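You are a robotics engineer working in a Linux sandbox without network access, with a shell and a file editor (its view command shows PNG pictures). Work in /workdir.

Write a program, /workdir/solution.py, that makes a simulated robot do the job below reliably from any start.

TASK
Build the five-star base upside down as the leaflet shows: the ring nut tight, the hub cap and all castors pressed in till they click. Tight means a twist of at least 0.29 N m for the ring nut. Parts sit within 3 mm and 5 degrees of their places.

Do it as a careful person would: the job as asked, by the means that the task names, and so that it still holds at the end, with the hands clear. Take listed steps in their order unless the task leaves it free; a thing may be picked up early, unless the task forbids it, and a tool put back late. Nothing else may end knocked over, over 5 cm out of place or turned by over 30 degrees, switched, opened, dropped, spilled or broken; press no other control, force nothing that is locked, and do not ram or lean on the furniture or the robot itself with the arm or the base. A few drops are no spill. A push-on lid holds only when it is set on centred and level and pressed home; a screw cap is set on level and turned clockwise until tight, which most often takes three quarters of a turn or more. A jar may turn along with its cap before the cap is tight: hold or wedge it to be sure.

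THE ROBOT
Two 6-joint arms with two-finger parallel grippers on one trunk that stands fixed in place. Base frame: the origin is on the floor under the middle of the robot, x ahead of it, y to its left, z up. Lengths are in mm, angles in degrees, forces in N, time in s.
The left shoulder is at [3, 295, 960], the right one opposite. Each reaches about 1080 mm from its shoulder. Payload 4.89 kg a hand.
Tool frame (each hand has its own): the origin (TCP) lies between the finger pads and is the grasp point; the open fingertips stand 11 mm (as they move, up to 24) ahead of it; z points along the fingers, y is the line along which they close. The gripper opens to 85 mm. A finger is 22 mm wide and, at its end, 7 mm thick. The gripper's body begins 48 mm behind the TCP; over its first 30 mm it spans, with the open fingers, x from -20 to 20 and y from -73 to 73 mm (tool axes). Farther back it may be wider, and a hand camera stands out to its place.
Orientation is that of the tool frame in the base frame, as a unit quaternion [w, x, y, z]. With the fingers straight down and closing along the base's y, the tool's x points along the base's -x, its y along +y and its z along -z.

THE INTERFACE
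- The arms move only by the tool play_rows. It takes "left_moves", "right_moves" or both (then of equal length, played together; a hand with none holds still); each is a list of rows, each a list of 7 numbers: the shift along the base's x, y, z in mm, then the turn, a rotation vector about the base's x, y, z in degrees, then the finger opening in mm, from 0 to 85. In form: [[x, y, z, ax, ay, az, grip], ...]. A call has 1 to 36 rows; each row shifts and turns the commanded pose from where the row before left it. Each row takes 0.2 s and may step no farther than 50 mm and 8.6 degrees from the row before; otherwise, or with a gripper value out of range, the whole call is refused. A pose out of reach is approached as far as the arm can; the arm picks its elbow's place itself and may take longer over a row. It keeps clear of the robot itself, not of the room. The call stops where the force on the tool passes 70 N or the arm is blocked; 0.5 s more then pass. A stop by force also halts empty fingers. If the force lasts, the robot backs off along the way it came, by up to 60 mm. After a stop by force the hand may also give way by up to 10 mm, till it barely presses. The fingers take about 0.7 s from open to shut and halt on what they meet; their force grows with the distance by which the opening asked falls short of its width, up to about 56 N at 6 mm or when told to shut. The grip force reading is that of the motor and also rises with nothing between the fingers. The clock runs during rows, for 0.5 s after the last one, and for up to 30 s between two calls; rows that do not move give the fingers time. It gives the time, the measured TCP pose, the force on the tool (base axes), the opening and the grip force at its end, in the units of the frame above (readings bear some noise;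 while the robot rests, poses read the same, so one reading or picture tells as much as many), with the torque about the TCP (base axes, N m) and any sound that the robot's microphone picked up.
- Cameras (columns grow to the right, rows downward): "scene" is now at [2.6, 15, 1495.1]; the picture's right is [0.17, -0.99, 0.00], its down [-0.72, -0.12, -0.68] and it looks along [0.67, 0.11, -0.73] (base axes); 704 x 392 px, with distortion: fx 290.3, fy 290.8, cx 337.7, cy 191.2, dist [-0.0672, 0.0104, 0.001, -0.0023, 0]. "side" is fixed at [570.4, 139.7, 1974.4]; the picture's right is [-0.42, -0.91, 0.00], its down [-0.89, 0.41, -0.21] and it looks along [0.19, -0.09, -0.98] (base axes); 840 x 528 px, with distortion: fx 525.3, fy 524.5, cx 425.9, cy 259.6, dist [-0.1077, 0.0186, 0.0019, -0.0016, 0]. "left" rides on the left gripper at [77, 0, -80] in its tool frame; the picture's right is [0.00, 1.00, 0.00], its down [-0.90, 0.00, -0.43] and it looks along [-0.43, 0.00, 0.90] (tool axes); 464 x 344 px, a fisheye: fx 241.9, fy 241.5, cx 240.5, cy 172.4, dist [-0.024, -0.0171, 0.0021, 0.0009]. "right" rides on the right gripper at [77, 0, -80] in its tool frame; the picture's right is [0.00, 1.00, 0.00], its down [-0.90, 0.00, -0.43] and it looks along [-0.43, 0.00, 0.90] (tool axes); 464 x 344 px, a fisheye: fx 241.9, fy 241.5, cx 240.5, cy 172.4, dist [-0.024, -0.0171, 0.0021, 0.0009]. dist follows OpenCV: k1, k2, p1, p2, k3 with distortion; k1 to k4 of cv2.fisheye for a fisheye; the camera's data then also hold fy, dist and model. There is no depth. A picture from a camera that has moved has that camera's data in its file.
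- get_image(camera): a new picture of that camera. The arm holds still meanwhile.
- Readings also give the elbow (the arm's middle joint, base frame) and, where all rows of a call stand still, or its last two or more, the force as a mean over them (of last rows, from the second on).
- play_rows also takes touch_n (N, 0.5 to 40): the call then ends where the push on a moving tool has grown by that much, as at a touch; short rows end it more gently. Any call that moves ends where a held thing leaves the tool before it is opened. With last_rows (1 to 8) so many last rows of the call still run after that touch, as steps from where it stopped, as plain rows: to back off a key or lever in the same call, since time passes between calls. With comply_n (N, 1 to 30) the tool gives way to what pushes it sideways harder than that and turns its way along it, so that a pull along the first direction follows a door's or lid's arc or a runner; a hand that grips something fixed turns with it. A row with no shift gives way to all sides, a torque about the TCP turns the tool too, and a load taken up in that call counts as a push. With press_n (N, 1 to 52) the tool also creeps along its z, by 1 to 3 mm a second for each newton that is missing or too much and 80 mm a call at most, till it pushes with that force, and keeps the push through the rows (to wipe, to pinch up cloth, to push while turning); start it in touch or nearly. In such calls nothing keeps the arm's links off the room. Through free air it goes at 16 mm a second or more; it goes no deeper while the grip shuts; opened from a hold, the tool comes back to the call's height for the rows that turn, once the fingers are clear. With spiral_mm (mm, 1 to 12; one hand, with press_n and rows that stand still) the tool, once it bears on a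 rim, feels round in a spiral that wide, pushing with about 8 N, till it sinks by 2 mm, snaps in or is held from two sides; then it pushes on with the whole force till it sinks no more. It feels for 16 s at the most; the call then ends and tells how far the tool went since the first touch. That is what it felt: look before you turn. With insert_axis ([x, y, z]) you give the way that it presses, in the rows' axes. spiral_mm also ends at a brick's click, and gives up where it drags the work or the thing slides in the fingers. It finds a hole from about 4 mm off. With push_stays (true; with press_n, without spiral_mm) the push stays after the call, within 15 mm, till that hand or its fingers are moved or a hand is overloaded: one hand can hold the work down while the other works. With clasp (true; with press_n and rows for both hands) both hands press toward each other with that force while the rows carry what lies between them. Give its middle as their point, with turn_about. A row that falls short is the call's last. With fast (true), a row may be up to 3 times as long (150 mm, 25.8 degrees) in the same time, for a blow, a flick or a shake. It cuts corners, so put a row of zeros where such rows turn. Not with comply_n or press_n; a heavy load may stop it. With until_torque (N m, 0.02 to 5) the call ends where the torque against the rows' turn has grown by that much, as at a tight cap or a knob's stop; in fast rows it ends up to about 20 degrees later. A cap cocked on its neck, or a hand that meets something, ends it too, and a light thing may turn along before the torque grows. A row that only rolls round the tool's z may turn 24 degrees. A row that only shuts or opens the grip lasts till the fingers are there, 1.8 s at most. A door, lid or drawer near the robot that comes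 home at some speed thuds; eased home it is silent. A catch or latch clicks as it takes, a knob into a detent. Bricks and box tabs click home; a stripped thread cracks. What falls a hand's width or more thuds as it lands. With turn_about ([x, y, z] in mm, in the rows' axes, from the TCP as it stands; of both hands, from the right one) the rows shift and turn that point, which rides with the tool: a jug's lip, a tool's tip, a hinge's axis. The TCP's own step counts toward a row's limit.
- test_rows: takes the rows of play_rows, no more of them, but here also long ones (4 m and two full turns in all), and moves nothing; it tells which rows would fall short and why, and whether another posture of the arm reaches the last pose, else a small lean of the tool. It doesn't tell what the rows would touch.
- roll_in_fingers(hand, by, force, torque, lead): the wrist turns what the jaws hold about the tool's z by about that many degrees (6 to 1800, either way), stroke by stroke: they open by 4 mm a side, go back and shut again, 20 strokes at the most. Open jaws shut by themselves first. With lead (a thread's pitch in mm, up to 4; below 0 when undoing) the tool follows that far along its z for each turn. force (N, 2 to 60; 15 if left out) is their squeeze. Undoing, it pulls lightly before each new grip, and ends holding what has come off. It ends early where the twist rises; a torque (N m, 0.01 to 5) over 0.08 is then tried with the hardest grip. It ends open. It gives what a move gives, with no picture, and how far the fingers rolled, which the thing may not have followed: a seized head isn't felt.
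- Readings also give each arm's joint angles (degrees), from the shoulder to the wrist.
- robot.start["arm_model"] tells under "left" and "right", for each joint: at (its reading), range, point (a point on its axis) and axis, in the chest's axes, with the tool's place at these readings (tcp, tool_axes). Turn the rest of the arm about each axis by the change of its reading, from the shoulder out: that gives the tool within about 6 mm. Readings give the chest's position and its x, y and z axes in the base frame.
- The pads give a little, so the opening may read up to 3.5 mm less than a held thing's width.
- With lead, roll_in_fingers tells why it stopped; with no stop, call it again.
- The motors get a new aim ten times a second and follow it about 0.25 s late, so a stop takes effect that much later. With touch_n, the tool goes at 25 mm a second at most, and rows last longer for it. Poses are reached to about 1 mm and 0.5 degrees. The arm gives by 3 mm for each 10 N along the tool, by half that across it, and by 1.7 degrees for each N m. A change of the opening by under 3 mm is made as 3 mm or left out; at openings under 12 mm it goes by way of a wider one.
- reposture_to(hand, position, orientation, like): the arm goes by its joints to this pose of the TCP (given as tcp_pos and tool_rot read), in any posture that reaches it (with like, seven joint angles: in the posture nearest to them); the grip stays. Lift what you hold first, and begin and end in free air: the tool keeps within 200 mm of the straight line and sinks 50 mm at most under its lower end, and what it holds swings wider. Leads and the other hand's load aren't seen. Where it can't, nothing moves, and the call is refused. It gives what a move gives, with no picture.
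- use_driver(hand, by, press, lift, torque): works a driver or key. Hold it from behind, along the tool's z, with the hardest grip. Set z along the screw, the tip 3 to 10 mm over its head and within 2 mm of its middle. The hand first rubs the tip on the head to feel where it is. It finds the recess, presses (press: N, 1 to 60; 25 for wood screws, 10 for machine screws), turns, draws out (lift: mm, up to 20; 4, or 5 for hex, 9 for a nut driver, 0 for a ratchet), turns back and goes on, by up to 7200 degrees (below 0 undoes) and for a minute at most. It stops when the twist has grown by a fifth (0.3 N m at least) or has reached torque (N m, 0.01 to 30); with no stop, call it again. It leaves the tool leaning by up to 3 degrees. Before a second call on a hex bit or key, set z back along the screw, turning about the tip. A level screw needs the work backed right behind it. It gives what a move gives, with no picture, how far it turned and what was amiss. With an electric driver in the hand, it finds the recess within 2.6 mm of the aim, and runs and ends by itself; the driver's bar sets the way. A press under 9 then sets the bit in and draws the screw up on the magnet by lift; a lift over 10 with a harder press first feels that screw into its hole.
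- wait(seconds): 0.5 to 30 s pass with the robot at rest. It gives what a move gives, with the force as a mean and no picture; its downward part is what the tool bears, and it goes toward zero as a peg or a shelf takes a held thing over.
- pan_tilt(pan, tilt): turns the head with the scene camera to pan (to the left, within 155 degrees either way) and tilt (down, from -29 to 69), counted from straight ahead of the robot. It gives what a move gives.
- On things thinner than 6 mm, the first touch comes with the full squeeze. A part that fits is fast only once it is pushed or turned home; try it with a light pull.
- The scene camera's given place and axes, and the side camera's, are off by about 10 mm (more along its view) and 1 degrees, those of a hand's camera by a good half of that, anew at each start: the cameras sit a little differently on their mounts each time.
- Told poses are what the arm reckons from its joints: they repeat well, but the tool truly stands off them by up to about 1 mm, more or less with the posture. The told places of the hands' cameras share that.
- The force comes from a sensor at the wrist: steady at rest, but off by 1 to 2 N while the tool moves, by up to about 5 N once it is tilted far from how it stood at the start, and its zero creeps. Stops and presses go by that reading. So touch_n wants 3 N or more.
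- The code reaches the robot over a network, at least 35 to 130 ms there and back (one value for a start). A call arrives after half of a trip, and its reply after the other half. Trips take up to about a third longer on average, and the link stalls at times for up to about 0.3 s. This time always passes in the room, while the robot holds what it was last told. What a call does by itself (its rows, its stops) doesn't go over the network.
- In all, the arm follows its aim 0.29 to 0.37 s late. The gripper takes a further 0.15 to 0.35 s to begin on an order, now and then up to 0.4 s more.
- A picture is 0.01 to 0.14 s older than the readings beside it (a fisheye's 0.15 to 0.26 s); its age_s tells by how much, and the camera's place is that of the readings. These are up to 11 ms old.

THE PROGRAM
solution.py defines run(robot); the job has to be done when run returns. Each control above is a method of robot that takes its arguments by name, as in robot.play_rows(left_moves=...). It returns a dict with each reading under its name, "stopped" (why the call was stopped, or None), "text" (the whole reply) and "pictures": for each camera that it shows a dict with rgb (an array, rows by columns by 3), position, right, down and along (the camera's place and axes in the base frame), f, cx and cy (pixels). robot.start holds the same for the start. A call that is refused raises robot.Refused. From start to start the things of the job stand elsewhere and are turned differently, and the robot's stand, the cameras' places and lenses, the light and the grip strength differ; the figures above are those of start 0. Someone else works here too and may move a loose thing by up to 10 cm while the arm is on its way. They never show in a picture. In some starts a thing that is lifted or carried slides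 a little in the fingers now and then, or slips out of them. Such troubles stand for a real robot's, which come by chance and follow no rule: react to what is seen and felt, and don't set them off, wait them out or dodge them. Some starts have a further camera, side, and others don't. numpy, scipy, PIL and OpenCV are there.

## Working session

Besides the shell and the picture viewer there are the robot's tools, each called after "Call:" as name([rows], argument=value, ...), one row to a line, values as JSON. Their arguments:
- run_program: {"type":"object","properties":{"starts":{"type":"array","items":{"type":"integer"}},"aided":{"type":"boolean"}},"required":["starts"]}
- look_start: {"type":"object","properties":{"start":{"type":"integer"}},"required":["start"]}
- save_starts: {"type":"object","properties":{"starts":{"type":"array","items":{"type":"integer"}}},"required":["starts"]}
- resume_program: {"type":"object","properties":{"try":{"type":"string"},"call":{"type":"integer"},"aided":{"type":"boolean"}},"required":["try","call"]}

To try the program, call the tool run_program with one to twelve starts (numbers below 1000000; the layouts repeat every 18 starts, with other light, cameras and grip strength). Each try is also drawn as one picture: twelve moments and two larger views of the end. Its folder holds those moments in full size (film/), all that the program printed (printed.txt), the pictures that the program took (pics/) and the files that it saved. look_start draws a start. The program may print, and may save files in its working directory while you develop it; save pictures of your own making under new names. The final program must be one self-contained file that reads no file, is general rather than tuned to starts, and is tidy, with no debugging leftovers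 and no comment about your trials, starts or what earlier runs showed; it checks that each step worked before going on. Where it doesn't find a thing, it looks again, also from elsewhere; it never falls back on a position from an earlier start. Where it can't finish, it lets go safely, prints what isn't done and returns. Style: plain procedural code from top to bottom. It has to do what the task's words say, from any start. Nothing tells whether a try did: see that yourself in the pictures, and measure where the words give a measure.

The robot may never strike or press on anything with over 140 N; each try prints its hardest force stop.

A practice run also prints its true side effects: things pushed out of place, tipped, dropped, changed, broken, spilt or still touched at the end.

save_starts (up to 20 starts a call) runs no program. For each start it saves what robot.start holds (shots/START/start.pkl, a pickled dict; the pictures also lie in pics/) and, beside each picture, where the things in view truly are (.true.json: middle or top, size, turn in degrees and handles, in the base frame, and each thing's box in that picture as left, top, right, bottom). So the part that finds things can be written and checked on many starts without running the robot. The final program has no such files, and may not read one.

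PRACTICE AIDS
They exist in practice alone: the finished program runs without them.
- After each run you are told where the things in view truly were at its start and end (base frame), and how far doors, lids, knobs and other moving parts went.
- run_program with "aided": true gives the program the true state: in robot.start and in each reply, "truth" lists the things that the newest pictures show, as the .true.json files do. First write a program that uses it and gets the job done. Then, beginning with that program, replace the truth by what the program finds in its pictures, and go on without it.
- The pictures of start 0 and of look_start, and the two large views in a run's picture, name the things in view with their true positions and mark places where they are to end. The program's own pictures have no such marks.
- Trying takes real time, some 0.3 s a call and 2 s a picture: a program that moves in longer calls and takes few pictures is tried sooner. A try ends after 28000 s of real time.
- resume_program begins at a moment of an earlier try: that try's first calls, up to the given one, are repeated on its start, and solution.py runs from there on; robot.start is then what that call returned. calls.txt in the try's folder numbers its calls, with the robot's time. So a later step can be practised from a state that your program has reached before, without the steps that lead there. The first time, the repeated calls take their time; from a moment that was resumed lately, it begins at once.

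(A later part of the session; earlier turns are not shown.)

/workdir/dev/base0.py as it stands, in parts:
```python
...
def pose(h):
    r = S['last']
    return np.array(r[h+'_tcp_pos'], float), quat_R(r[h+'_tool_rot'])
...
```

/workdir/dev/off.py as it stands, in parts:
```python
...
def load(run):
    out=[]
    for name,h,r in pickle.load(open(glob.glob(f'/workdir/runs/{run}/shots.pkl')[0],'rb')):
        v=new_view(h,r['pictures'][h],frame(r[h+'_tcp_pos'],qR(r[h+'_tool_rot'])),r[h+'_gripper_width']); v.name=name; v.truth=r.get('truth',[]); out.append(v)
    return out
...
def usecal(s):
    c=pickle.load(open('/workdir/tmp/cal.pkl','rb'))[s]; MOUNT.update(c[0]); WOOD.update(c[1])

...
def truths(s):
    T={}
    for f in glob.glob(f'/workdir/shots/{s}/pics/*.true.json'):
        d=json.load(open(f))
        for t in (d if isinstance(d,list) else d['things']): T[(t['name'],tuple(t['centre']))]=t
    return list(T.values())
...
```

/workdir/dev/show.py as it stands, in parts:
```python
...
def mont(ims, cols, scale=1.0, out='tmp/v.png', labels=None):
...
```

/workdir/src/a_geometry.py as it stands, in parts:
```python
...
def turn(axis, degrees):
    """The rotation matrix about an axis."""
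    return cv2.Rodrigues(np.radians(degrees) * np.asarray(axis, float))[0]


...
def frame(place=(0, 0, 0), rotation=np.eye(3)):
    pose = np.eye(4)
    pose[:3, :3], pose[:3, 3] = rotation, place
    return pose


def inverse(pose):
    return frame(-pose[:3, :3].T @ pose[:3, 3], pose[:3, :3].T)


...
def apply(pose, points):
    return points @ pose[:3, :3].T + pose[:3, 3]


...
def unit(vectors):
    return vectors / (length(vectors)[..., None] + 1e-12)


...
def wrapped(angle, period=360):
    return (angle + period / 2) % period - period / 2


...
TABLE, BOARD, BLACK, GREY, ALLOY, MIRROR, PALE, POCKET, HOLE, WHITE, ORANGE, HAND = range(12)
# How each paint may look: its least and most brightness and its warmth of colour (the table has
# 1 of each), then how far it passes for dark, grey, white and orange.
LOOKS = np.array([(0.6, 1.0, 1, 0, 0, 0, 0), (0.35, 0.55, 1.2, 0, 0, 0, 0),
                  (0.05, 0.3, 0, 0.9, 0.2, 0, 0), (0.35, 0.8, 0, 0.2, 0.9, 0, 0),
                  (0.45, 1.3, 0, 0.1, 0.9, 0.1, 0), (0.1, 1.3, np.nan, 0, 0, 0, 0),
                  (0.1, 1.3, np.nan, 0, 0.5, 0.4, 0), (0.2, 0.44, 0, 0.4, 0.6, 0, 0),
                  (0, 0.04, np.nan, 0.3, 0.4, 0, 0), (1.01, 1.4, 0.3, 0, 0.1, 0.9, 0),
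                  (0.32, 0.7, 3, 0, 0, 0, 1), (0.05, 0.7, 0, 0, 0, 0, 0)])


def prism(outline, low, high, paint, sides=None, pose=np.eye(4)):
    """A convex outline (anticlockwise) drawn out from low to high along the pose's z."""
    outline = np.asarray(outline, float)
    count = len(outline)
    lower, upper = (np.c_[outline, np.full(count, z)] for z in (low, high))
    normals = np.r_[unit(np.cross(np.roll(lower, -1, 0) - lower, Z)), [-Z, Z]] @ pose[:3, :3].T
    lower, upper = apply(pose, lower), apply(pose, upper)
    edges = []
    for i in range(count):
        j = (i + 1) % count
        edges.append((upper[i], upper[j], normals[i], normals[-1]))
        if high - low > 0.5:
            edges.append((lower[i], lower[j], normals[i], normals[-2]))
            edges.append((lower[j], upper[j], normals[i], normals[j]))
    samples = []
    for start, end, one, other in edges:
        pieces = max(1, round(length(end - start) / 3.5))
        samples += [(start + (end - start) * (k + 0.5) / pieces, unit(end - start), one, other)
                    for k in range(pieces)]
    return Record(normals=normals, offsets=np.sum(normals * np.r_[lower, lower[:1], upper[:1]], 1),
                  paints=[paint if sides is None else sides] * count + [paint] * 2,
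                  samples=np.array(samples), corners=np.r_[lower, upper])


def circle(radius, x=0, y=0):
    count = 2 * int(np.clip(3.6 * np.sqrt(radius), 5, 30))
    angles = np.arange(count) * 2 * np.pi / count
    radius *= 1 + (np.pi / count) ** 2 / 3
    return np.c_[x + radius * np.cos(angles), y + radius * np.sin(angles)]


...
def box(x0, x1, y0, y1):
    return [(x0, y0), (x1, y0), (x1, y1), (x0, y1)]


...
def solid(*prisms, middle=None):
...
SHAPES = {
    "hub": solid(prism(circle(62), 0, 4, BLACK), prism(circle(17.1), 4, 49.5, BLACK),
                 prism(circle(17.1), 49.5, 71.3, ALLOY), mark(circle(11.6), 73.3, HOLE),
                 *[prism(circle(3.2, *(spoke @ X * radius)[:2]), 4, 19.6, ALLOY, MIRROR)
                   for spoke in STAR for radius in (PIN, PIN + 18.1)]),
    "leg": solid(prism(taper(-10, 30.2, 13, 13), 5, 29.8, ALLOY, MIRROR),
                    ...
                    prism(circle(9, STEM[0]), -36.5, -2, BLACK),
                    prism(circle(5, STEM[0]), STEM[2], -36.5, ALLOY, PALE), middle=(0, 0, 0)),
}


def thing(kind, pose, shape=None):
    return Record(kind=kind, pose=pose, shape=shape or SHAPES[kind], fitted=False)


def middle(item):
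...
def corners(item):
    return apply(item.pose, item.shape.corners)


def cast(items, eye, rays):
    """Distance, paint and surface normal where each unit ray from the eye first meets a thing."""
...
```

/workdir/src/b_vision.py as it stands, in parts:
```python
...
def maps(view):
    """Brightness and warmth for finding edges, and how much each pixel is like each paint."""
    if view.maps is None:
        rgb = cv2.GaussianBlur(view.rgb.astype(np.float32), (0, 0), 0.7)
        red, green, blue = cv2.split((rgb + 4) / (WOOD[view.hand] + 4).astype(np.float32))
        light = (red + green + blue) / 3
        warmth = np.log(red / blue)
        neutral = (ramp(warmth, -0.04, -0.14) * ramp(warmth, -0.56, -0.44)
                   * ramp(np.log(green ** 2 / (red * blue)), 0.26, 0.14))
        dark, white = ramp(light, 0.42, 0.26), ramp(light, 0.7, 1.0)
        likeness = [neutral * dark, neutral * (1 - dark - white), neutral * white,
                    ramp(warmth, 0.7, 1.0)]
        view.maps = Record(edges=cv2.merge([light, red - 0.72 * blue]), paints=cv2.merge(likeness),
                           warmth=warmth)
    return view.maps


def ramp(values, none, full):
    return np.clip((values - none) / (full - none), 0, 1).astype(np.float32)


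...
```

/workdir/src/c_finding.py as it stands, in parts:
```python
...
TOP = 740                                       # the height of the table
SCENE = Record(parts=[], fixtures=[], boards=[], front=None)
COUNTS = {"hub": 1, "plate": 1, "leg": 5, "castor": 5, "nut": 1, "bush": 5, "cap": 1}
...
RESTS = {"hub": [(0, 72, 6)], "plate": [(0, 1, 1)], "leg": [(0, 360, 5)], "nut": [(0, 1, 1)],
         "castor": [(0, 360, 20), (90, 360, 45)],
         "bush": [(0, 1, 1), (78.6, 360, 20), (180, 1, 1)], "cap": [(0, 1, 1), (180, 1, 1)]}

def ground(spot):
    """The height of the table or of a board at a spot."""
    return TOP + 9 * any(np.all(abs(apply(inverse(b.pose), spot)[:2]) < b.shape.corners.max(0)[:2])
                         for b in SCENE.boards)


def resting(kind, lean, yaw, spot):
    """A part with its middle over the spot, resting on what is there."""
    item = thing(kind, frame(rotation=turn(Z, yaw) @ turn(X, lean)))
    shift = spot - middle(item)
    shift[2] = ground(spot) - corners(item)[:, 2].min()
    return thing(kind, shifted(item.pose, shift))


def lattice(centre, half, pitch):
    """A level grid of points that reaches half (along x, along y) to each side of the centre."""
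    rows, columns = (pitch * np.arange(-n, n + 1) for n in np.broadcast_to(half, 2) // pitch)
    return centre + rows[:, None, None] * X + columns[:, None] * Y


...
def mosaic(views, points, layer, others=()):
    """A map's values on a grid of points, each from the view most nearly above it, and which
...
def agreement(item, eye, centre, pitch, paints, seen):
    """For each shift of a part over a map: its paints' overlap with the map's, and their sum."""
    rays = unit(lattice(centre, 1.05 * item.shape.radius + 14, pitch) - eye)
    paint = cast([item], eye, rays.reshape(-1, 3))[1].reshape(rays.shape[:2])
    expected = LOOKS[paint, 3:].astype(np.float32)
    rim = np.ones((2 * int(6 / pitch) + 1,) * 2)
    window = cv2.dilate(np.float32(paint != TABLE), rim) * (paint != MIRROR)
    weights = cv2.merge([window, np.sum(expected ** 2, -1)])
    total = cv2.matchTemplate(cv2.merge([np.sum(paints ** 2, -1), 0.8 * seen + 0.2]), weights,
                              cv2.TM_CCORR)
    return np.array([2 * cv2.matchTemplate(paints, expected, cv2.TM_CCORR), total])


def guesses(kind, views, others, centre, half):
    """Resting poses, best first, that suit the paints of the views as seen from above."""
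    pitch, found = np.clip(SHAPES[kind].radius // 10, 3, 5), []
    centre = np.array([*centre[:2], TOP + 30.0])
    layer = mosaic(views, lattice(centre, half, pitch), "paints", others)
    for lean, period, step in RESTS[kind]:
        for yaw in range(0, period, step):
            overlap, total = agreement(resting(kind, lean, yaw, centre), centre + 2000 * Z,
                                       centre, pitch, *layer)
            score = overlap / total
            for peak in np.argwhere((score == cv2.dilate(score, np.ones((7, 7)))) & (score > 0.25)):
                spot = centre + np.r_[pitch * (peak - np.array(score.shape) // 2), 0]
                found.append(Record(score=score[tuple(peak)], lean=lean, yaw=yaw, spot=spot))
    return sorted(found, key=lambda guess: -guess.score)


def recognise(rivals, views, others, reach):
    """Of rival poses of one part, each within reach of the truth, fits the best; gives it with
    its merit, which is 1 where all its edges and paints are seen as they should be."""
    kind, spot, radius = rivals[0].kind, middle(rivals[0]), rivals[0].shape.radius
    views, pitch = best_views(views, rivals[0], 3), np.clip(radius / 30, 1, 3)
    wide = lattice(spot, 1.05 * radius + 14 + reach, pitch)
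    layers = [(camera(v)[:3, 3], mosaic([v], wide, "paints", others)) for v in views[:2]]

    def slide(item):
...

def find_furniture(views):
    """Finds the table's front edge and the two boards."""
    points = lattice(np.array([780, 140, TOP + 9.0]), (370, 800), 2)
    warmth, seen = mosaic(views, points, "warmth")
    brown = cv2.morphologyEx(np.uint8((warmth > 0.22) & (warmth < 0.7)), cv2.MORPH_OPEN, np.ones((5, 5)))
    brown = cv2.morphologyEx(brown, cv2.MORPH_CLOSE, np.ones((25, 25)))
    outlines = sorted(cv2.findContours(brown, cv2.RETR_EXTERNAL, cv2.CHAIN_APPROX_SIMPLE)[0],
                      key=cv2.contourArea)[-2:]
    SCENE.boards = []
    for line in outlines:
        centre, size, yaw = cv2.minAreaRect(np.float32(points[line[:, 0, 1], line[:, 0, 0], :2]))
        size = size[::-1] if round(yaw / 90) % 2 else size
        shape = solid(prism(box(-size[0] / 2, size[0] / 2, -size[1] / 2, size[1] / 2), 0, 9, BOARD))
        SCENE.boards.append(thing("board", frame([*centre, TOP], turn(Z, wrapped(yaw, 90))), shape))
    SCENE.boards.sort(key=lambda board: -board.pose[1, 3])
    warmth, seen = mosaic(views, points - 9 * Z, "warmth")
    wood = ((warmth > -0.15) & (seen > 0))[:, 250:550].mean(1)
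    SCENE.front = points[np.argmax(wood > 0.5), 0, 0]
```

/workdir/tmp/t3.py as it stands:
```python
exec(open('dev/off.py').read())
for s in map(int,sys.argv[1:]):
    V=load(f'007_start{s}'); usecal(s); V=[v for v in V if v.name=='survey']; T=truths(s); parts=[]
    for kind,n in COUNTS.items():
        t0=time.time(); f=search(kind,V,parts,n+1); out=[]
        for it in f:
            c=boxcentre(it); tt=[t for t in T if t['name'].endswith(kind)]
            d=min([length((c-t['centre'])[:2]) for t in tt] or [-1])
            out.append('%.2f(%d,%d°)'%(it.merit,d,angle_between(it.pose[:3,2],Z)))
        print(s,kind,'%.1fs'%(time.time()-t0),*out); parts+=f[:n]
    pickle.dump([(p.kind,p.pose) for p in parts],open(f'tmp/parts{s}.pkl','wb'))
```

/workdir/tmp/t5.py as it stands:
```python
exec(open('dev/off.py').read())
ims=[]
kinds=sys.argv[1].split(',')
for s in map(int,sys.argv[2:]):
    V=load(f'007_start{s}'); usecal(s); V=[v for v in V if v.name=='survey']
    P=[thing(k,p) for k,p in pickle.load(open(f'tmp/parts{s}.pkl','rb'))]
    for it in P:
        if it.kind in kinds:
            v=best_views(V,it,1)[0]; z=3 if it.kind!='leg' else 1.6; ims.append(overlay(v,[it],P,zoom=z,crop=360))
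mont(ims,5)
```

View /workdir/tmp/v.png

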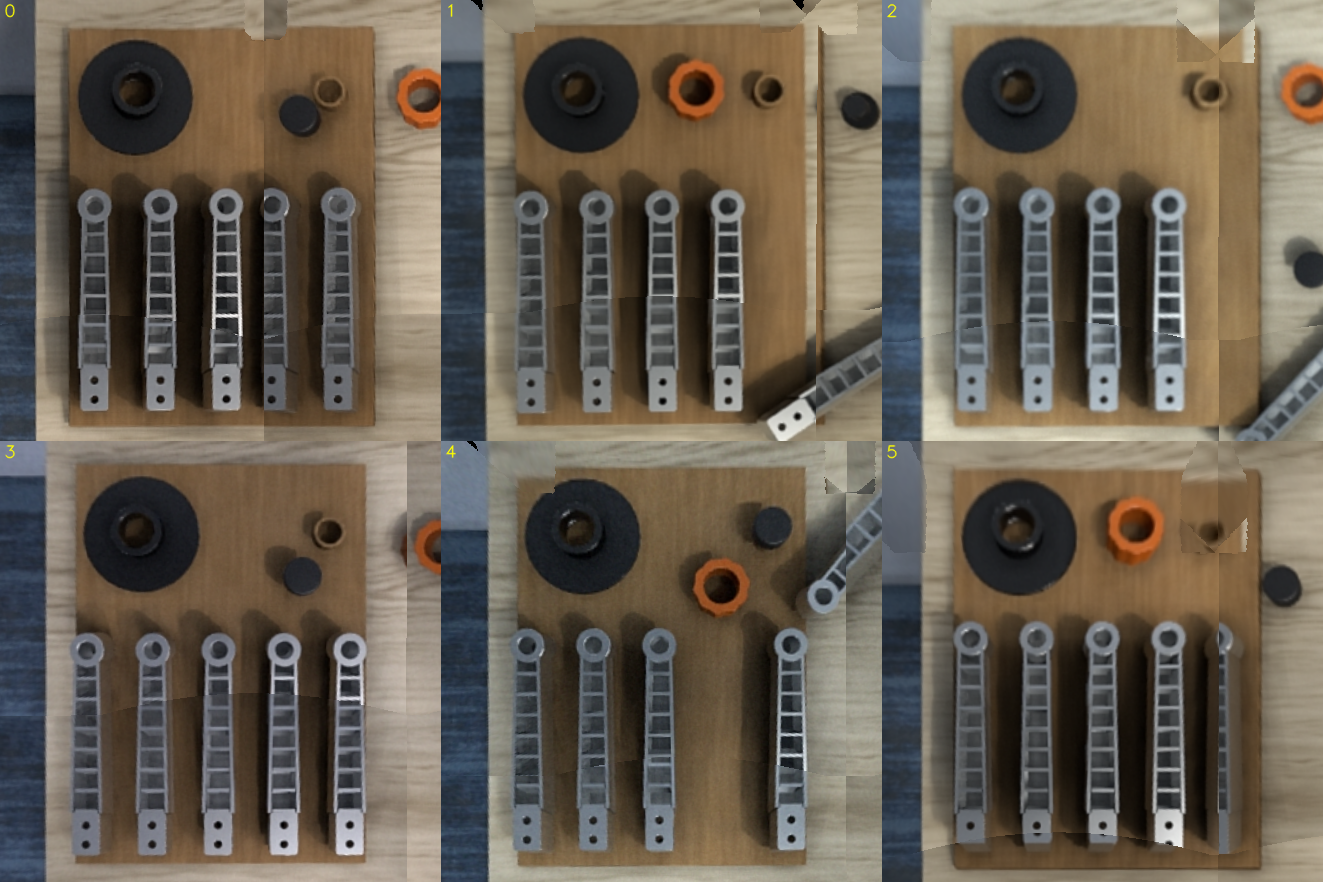

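```bash
cd /workdir; python3 - <<'E'
s=open('src/c_finding.py').read()
a=s.index('def guesses('); b=s.index('def recognise(')
s=s[:a]+'''def guesses(kind, views, others, centre, half):
    """Resting poses, best first, that suit the paints of the views as seen from above."""
    pitch, found = np.clip(SHAPES[kind].radius // 10, 3, 5), []
    for lean, period, step in RESTS[kind]:
        height = np.ptp(corners(thing(kind, frame(rotation=turn(X, lean))))[:, 2])
        level = np.array([*centre[:2], TOP + (20 if kind == "hub" else height + 3)])
        layer = mosaic(views, lattice(level, half, pitch), "paints", others)
        for yaw in range(0, period, step):
            overlap, total = agreement(resting(kind, lean, yaw, level), level + 2000 * Z, level,
                                       pitch, *layer)
            score = overlap / total
            for peak in np.argwhere((score == cv2.dilate(score, np.ones((7, 7)))) & (score > 0.25)):
                spot = np.r_[level[:2] + pitch * (peak - np.array(score.shape) // 2), TOP]
                found.append(Record(score=score[tuple(peak)], lean=lean, yaw=yaw, spot=spot))
    return sorted(found, key=lambda guess: -guess.score)


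'''+s[b:]
a=s.index('def find_furniture(')
s=s[:a]+'''def find_furniture(views):
    """Finds the table's front edge and the two boards with what stands on them."""
    points = lattice(np.array([780, 140, TOP + 9.0]), (370, 800), 2)
    warmth = mosaic(views, points, "warmth")[0]
    brown = np.uint8((warmth > 0.22) & (warmth < 0.7))
    for operation, size in ((cv2.MORPH_OPEN, 5), (cv2.MORPH_CLOSE, 25)):
        brown = cv2.morphologyEx(brown, operation, np.ones((size, size)))
    lines = cv2.findContours(brown, cv2.RETR_EXTERNAL, cv2.CHAIN_APPROX_SIMPLE)[0]
    poses = []
    for line in sorted(lines, key=cv2.contourArea)[-2:]:
        centre, _, yaw = cv2.minAreaRect(np.float32(points[line[:, 0, 1], line[:, 0, 0], :2]))
        poses.append(frame([*centre, TOP], turn(Z, wrapped(yaw, 90))))
    poses.sort(key=lambda pose: -pose[1, 3])
    SCENE.boards = [thing(kind, pose) for kind, pose in zip(("leg board", "castor board"), poses)]
    warmth, seen = mosaic(views, points - 9 * Z, "warmth")
    wood = ((warmth > -0.15) & (seen > 0))[:, 250:550].mean(1)
    SCENE.front = points[np.argmax(wood > 0.5), 0, 0]
'''
s=s.replace('''    return TOP + 9 * any(np.all(abs(apply(inverse(b.pose), spot)[:2]) < b.shape.corners.max(0)[:2])
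                         for b in SCENE.boards)''','''    return TOP + 9 * any(np.all(abs(apply(inverse(b.pose), spot)) < b.shape.corners.max(0) + 999 * Z)
                         for b in SCENE.boards)''').replace("fixtures=[], ","")
open('src/c_finding.py','w').write(s)
s=open('src/a_geometry.py').read()
s=s.replace('''middle=(0, 0, 0)),
''','''middle=(0, 0, 0)),
    "leg board": solid(prism(box(-203, 203, -150, 150), 0, 9, BOARD),
                       prism(circle(16, 130, -108), 9, 22, BOARD)),
    "castor board": solid(prism(box(-129, 129, -151, 151), 0, 9, BOARD),
                          *[prism(circle(14, x, y), 9, 31, BOARD)
                            for x, y in ((95, 113), (95, 13), (10, 113), (10, 13), (10, -87))],
                          *[prism(circle(5, -80, y), 9, 27, BOARD) for y in range(-110, 120, 56)]),
''')
open('src/a_geometry.py','w').write(s)
E
sed -i 's/; parts=\[\]/; parts=[]; find_furniture(V)/; s/n+1)/n)/' tmp/t3.py
(python3 tmp/t3.py 0 1 2 3 4 5 > tmp/o1 &  python3 tmp/t3.py 6 7 8 9 10 11 > tmp/o2; wait); sort -k2,2 -s tmp/o1 tmp/o2 | grep -v 'nut\|cap'
```

```text
0 bush 3.0s 0.65(1,0°) 0.77(1,0°) 0.61(1,0°) 0.62(2,0°) 0.75(0,0°)
1 bush 3.2s 0.74(1,0°) 0.72(1,1°) 0.68(2,0°) 0.78(1,0°) 0.72(1,1°)
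2 bush 3.0s 0.68(1,0°) 0.70(2,0°) 0.76(1,0°) 0.63(0,0°) 0.77(2,0°)
3 bush 4.0s 0.69(2,1°) 0.68(2,1°) 0.69(2,0°) 0.64(2,0°)
4 bush 2.8s 0.79(1,0°) 0.78(1,0°) 0.75(1,1°) 0.75(1,2°) 0.54(3,79°)
5 bush 4.0s 0.80(2,1°) 0.76(1,1°) 0.60(1,1°) 0.77(2,0°)
6 bush 2.9s 0.67(1,1°) 0.80(2,0°) 0.73(2,0°) 0.59(2,0°) 0.68(2,1°)
7 bush 4.3s 0.68(1,1°) 0.70(0,2°) 0.69(2,0°) 0.71(1,1°)
8 bush 4.1s 0.78(2,0°) 0.74(2,1°) 0.80(2,1°) 0.65(2,1°)
9 bush 2.8s 0.74(2,1°) 0.79(1,0°) 0.70(2,3°) 0.74(1,1°) 0.45(2,77°)
10 bush 3.6s 0.77(0,0°) 0.80(0,0°) 0.77(0,3°) 0.61(0,1°)
11 bush 2.7s 0.73(0,1°) 0.76(0,0°) 0.78(1,1°) 0.80(0,1°) 0.42(3,74°)
0 castor 4.4s 0.53(77,1°) 0.52(6,2°) 0.37(20,83°) 0.42(3,2°) 0.54(6,77°)
1 castor 6.5s 0.54(87,0°) 0.59(3,90°) 0.51(1,92°) 0.46(0,89°) 0.54(0,90°)
2 castor 7.1s 0.60(103,1°) 0.52(2,89°) 0.52(20,88°) 0.56(4,74°) 0.48(2,89°)
3 castor 7.3s 0.47(3,73°) 0.64(4,88°) 0.54(163,1°) 0.58(4,90°) 0.45(0,89°)
4 castor 6.0s 0.47(2,1°) 0.62(0,89°) 0.53(7,89°) 0.45(84,0°)
5 castor 6.1s 0.54(111,1°) 0.53(7,91°) 0.54(0,90°) 0.55(4,90°) 0.50(8,103°)
6 castor 8.0s 0.62(7,89°) 0.49(5,98°) 0.52(7,89°) 0.56(91,89°)
7 castor 7.1s 0.56(5,90°) 0.42(7,86°) 0.51(4,89°) 0.66(71,91°) 0.61(3,89°)
8 castor 8.8s 0.40(33,89°) 0.67(3,90°) 0.52(66,90°) 0.61(7,91°)
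9 castor 8.5s 0.52(4,90°) 0.60(4,89°) 0.53(3,89°) 0.56(75,90°) 0.47(0,90°)
10 castor 8.9s 0.50(4,78°) 0.46(83,89°) 0.57(4,91°) 0.53(7,89°) 0.51(2,90°)
11 castor 6.8s 0.56(4,89°) 0.64(176,1°) 0.51(2,90°) 0.50(4,89°)
0 hub 1.5s 0.67(2,0°)
1 hub 1.4s 0.56(1,0°)
2 hub 0.9s 0.69(1,0°)
3 hub 1.5s 0.66(0,0°)
4 hub 0.9s 0.69(1,0°)
5 hub 1.4s 0.70(1,0°)
6 hub 0.8s 0.71(1,0°)
7 hub 0.9s 0.30(540,1°)
8 hub 1.4s 0.55(0,0°)
9 hub 1.5s 0.65(1,0°)
10 hub 1.5s 0.69(0,0°)
11 hub 0.8s 0.69(1,0°)
0 leg 7.4s 0.63(2,0°) 0.77(2,0°) 0.68(2,0°) 0.75(2,0°)
1 leg 4.5s 0.68(1,0°) 0.75(2,0°) 0.68(1,0°) 0.36(16,2°) 0.63(0,0°)
2 leg 7.1s 0.68(2,0°) 0.70(2,0°) 0.49(2,0°) 0.64(2,0°)
3 leg 7.0s 0.75(0,0°) 0.79(0,0°) 0.72(0,1°) 0.48(19,1°)
4 leg 6.9s 0.77(2,0°) 0.75(3,0°) 0.77(2,0°) 0.73(2,0°)
5 leg 4.5s 0.73(3,0°) 0.76(2,0°) 0.67(2,1°) 0.44(16,1°) 0.45(16,0°)
6 leg 4.8s 0.72(0,0°) 0.75(1,0°) 0.71(1,1°) 0.67(1,0°) 0.51(17,0°)
7 leg 5.2s 0.78(2,0°) 0.75(2,0°) 0.75(2,1°) 0.70(2,3°) 0.74(1,0°)
8 leg 5.1s 0.69(1,0°) 0.69(1,0°) 0.53(1,0°) 0.35(17,0°) 0.37(17,0°)
9 leg 4.8s 0.72(0,0°) 0.74(0,0°) 0.72(1,0°) 0.65(1,0°) 0.63(1,0°)
10 leg 4.6s 0.74(1,0°) 0.77(1,0°) 0.42(17,1°) 0.43(17,1°) 0.46(17,0°)
11 leg 7.2s 0.80(1,0°) 0.76(1,0°) 0.76(0,1°) 0.62(0,0°)
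0 plate 0.2s 0.87(3,0°)
1 plate 0.2s 0.81(2,0°)
2 plate 0.2s 0.84(2,0°)
3 plate 0.2s 0.87(0,0°)
4 plate 0.2s 0.82(4,0°)
5 plate 0.2s 0.80(2,0°)
6 plate 0.2s 0.82(1,0°)
7 plate 0.4s
8 plate 0.2s 0.69(1,0°)
9 plate 0.2s 0.82(0,0°)
10 plate 0.2s 0.84(0,0°)
11 plate 0.2s 0.84(0,0°)
```

```bash
cd /workdir; cat > tmp/t8.py <<'E'
exec(open('dev/off.py').read())
s=10
V=load(f'007_start{s}'); usecal(s); V=[v for v in V if v.name=='survey']; find_furniture(V)
G=guesses('leg',V,[],(780,140),(370,800))
for g in G[:14]: print(round(g.score,2),g.yaw,g.spot)
print([t['centre'] for t in truths(s) if 'leg' in t['name']])
C=np.array([[0,0,255],[0,200,0],[255,55,255],[255,120,0]])
m=mosaic(V,lattice(np.array([700,600,773.]),220,1),'paints')[0]@C
ims=[m[::-1,::-1]]+[maps(v).paints@C for v in V[4:8:2]]+[V[6].rgb]
it=resting('leg',0,0,np.array([700,600,740.])); L=lattice(np.array([700,600,773.]),150,1); eye=np.array([700,600,2800.])
ims.append((LOOKS[cast([it],eye,unit(L-eye).reshape(-1,3))[1].reshape(L.shape[:2]),3:]@C)[::-1,::-1])
mont(ims,3,1.3)
E
python3 tmp/t8.py
```

```text
0.88 0 [670. 805. 740.]
0.85 0 [670. 740. 740.]
0.83 180 [665. 805. 740.]
0.82 180 [665. 740. 740.]
0.78 180 [610. 740. 740.]
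0.78 180 [605. 805. 740.]
0.76 0 [610. 740. 740.]
0.75 185 [665. 805. 740.]
0.75 0 [610. 805. 740.]
0.74 355 [670. 740. 740.]
0.74 5 [665. 800. 740.]
0.74 175 [665. 740. 740.]
0.74 355 [670. 810. 740.]
0.74 175 [665. 805. 740.]
[[668.0, 801.0, 764.0], [668.0, 739.0, 764.0], [668.0, 677.0, 764.0], [668.0, 615.0, 764.0], [668.0, 553.0, 764.0]]
```

View /workdir/tmp/v.png

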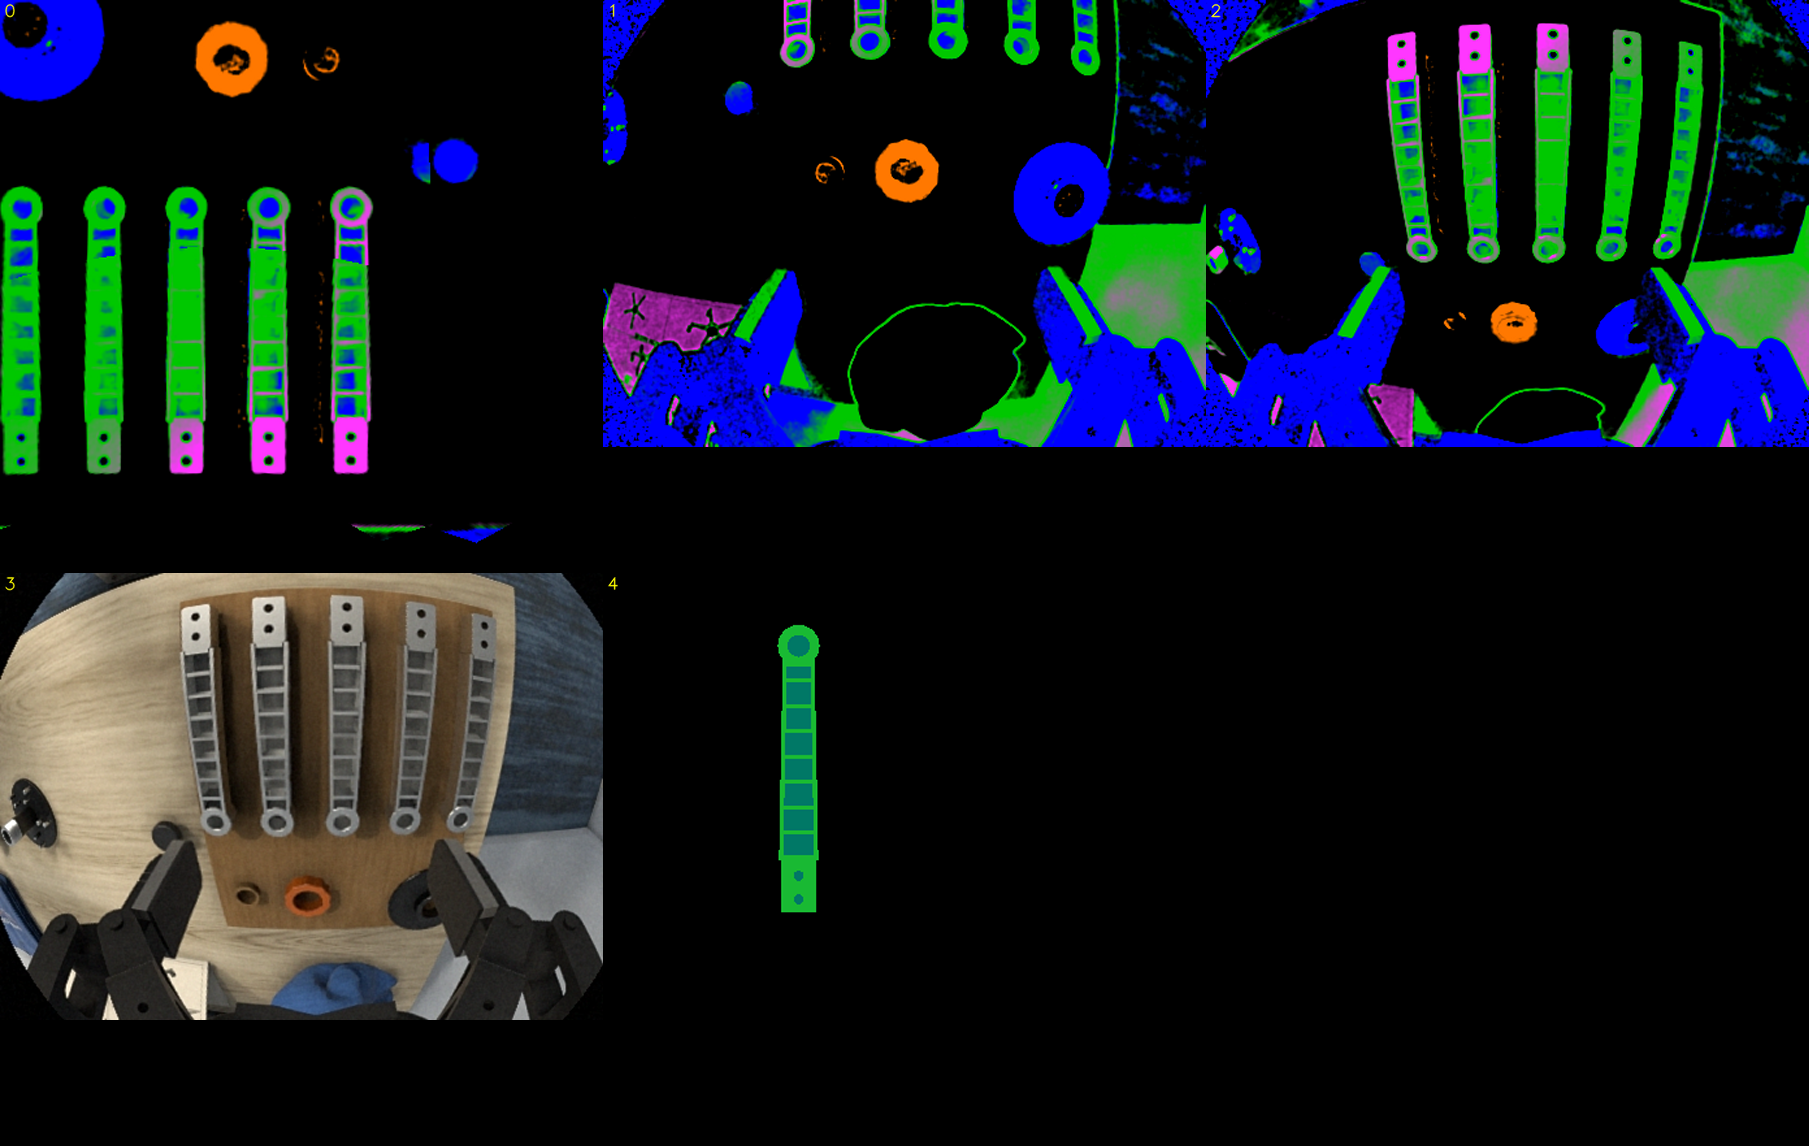

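```bash
cd /workdir; python3 - <<'E'
s=open('src/a_geometry.py').read()
a=s.index('# How each paint may look'); b=s.index('def prism(')
s=s[:a]+'''# How each paint may look: its least and most brightness and its warmth of colour (the table has
# 1 of each), then how far it passes for colourless, dark, white and orange.
LOOKS = np.array([(0.6, 1.0, 1, 0, 0, 0, 0), (0.35, 0.55, 1.2, 0, 0, 0, 0),
                  (0.05, 0.3, 0, 1, 1, 0, 0), (0.35, 0.8, 0, 1, 0.1, 0, 0),
                  (0.45, 1.3, 0, 1, 0, 0.3, 0), (0.1, 1.3, np.nan, 0, 0, 0, 0),
                  (0.1, 1.3, np.nan, 0.7, 0, 0.4, 0), (0.2, 0.44, 0, 1, 0.4, 0, 0),
                  (0, 0.04, np.nan, 0.7, 0.4, 0, 0), (1.01, 1.4, 0.3, 0.9, 0, 0.9, 0),
                  (0.32, 0.7, 3, 0, 0, 0, 1), (0.05, 0.7, 0, 0, 0, 0, 0)])


'''+s[b:]
open('src/a_geometry.py','w').write(s)
s=open('src/b_vision.py').read()
s=s.replace('''        dark, white = ramp(light, 0.42, 0.26), ramp(light, 0.7, 1.0)
        likeness = [neutral * dark, neutral * (1 - dark - white), neutral * white,
                    ramp(warmth, 0.7, 1.0)]
''','''        likeness = [neutral, neutral * ramp(light, 0.42, 0.26), neutral * ramp(light, 0.6, 0.9),
                    ramp(warmth, 0.7, 1.0)]
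''')
open('src/b_vision.py','w').write(s)
s=open('src/c_finding.py').read()
s=s.replace('''    expected = LOOKS[paint, 3:].astype(np.float32)
''','''    stress = np.float32(STRESS.get(item.kind, (1, 0.8, 0.3, 1)))
    expected, paints = np.float32(LOOKS[paint, 3:]) * stress, paints * stress
''').replace('''

def ground(''','''# Bare metal is dark or white as the light falls, so there the outline has to count.
STRESS = {"leg": (1, 0.3, 0, 1), "bush": (0.8, 0.6, 1, 1)}


def ground(''')
open('src/c_finding.py','w').write(s)
E
(python3 tmp/t3.py 0 1 2 3 4 5 > tmp/o1 &  python3 tmp/t3.py 6 7 8 9 10 11 > tmp/o2; wait); sort -k2,2 -s tmp/o1 tmp/o2 
```

```text
0 bush 3.0s 0.70(1,0°) 0.65(1,0°) 0.82(1,0°) 0.67(2,0°) 0.80(0,0°)
1 bush 2.9s 0.78(1,0°) 0.76(1,1°) 0.81(2,0°) 0.84(1,1°) 0.82(1,0°)
2 bush 2.8s 0.73(1,0°) 0.84(2,0°) 0.75(2,0°) 0.68(0,0°) 0.80(1,0°)
3 bush 4.2s 0.74(2,1°) 0.73(2,1°) 0.74(2,0°) 0.70(2,0°) 0.47(1,178°)
4 bush 2.9s 0.83(1,0°) 0.80(1,1°) 0.83(1,0°) 0.81(1,2°) 0.66(3,79°)
5 bush 3.0s 0.84(2,1°) 0.76(1,1°) 0.80(1,1°) 0.73(1,0°) 0.81(2,0°)
6 bush 3.0s 0.86(2,0°) 0.73(1,1°) 0.77(2,0°) 0.66(2,0°) 0.73(2,1°)
7 bush 3.2s 0.73(1,1°) 0.75(2,1°) 0.72(0,3°) 0.78(1,1°) 0.75(0,2°)
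8 bush 2.9s 0.75(2,1°) 0.78(2,1°) 0.83(2,0°) 0.84(2,1°) 0.57(2,76°)
9 bush 3.0s 0.79(2,1°) 0.76(2,3°) 0.80(1,1°) 0.83(1,0°) 0.60(2,78°)
10 bush 3.6s 0.82(0,3°) 0.82(0,0°) 0.81(0,1°) 0.83(0,0°) 0.78(1,0°)
11 bush 2.9s 0.78(0,1°) 0.81(0,0°) 0.82(1,1°) 0.83(0,1°) 0.57(3,74°)
0 cap 0.7s 0.76(-1,0°)
1 cap 0.7s 0.70(-1,0°)
2 cap 0.7s 0.84(-1,0°)
3 cap 0.7s 0.85(-1,0°)
4 cap 0.7s 0.78(-1,0°)
5 cap 0.7s 0.80(-1,0°)
6 cap 0.7s 0.74(-1,0°)
7 cap 0.7s 0.78(-1,0°)
8 cap 0.7s 0.80(-1,0°)
9 cap 0.7s 0.85(-1,0°)
10 cap 0.7s 0.81(-1,0°)
11 cap 0.7s 0.72(-1,0°)
0 castor 4.7s 0.58(77,1°) 0.43(6,84°) 0.61(6,77°) 0.55(6,2°) 0.48(3,2°)
1 castor 6.6s 0.65(3,90°) 0.56(0,88°) 0.64(87,0°) 0.57(1,92°) 0.63(0,90°)
2 castor 6.2s 0.60(2,89°) 0.71(103,1°) 0.68(1,91°) 0.68(4,73°) 0.57(2,92°)
3 castor 6.1s 0.65(163,1°) 0.69(5,88°) 0.64(3,90°) 0.46(5,77°) 0.62(0,89°)
4 castor 5.4s 0.65(2,1°) 0.67(84,0°) 0.60(6,89°) 0.65(7,89°) 0.71(0,89°)
5 castor 6.5s 0.66(111,0°) 0.50(10,85°) 0.59(6,90°) 0.60(4,90°) 0.64(8,103°)
6 castor 8.6s 0.74(7,89°) 0.44(6,78°) 0.67(91,89°) 0.47(8,84°) 0.56(4,96°)
7 castor 7.0s 0.64(5,90°) 0.57(2,90°) 0.74(72,91°) 0.60(4,89°) 0.70(3,89°)
8 castor 6.9s 0.54(3,90°) 0.71(3,90°) 0.59(66,90°) 0.73(7,91°) 0.67(2,91°)
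9 castor 7.7s 0.72(4,89°) 0.61(4,90°) 0.66(75,90°) 0.61(3,89°) 0.60(0,90°)
10 castor 7.3s 0.63(4,91°) 0.54(4,78°) 0.59(83,89°) 0.62(7,89°) 0.62(2,90°)
11 castor 6.8s 0.68(4,89°) 0.62(4,89°) 0.71(2,90°) 0.70(176,1°) 0.40(6,77°)
0 hub 1.0s 0.74(2,0°)
1 hub 0.8s 0.62(1,0°)
2 hub 0.9s 0.77(1,0°)
3 hub 0.8s 0.71(0,0°)
4 hub 0.8s 0.78(1,0°)
5 hub 0.9s 0.79(1,0°)
6 hub 1.0s 0.78(1,0°)
7 hub 0.9s 0.79(1,0°)
8 hub 0.9s 0.63(0,0°)
9 hub 0.9s 0.74(1,0°)
10 hub 1.5s 0.78(0,0°)
11 hub 0.9s 0.78(1,0°)
0 leg 4.9s 0.85(2,0°) 0.84(2,0°) 0.86(2,0°) 0.90(2,0°) 0.88(2,0°)
1 leg 4.6s 0.75(1,0°) 0.75(0,0°) 0.76(1,0°) 0.81(2,0°) 0.71(3,2°)
2 leg 4.9s 0.79(2,0°) 0.78(2,0°) 0.66(2,0°) 0.77(2,0°) 0.74(2,0°)
3 leg 4.5s 0.81(0,0°) 0.84(0,0°) 0.88(0,0°) 0.89(0,1°) 0.85(0,1°)
4 leg 7.6s 0.84(2,0°) 0.82(3,0°) 0.84(2,0°) 0.85(2,0°)
5 leg 4.6s 0.79(3,0°) 0.82(2,0°) 0.77(2,1°) 0.81(2,0°) 0.79(2,1°)
6 leg 4.7s 0.79(0,0°) 0.78(1,0°) 0.73(1,0°) 0.80(1,1°) 0.83(1,0°)
7 leg 4.7s 0.87(2,0°) 0.82(2,0°) 0.88(1,0°) 0.83(2,3°) 0.86(2,1°)
8 leg 4.7s 0.75(1,0°) 0.70(1,0°) 0.75(1,0°) 0.62(1,0°) 0.66(1,1°)
9 leg 4.6s 0.76(1,0°) 0.79(0,0°) 0.80(0,0°) 0.77(1,0°) 0.81(1,0°)
10 leg 4.7s 0.80(1,0°) 0.84(1,0°) 0.87(1,0°) 0.87(1,1°) 0.84(1,1°)
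11 leg 5.0s 0.88(1,0°) 0.87(0,1°) 0.88(0,0°) 0.83(1,0°) 0.83(0,0°)
0 nut 0.4s 0.83(-1,0°)
1 nut 0.4s 0.81(-1,0°)
2 nut 0.4s 0.75(-1,0°)
3 nut 0.4s 0.84(-1,0°)
4 nut 0.4s 0.88(-1,0°)
5 nut 0.4s 0.78(-1,0°)
6 nut 0.4s 0.82(-1,0°)
7 nut 0.4s 0.87(-1,0°)
8 nut 0.4s 0.78(-1,0°)
9 nut 0.4s 0.85(-1,0°)
10 nut 0.4s 0.88(-1,0°)
11 nut 0.4s 0.91(-1,0°)
0 plate 0.2s 0.89(3,0°)
1 plate 0.2s 0.83(2,0°)
2 plate 0.2s 0.85(2,0°)
3 plate 0.2s 0.88(0,0°)
4 plate 0.2s 0.84(4,0°)
5 plate 0.2s 0.82(2,0°)
6 plate 0.2s 0.84(1,0°)
7 plate 0.2s 0.89(2,0°)
8 plate 0.2s 0.71(1,0°)
9 plate 0.2s 0.84(0,0°)
10 plate 0.2s 0.84(0,0°)
11 plate 0.2s 0.86(0,0°)
```

```bash
cd /workdir; sed -i 's/z=3 if/z=2.6 if/; s/crop=360/crop=230/; s/mont(ims,5)/mont(ims,int(os.environ.get("C",5)))/' tmp/t5.py; C=8 python3 tmp/t5.py castor 0 1 3 4 5 6 8 10 11 | head
```

```text
(no output)
```

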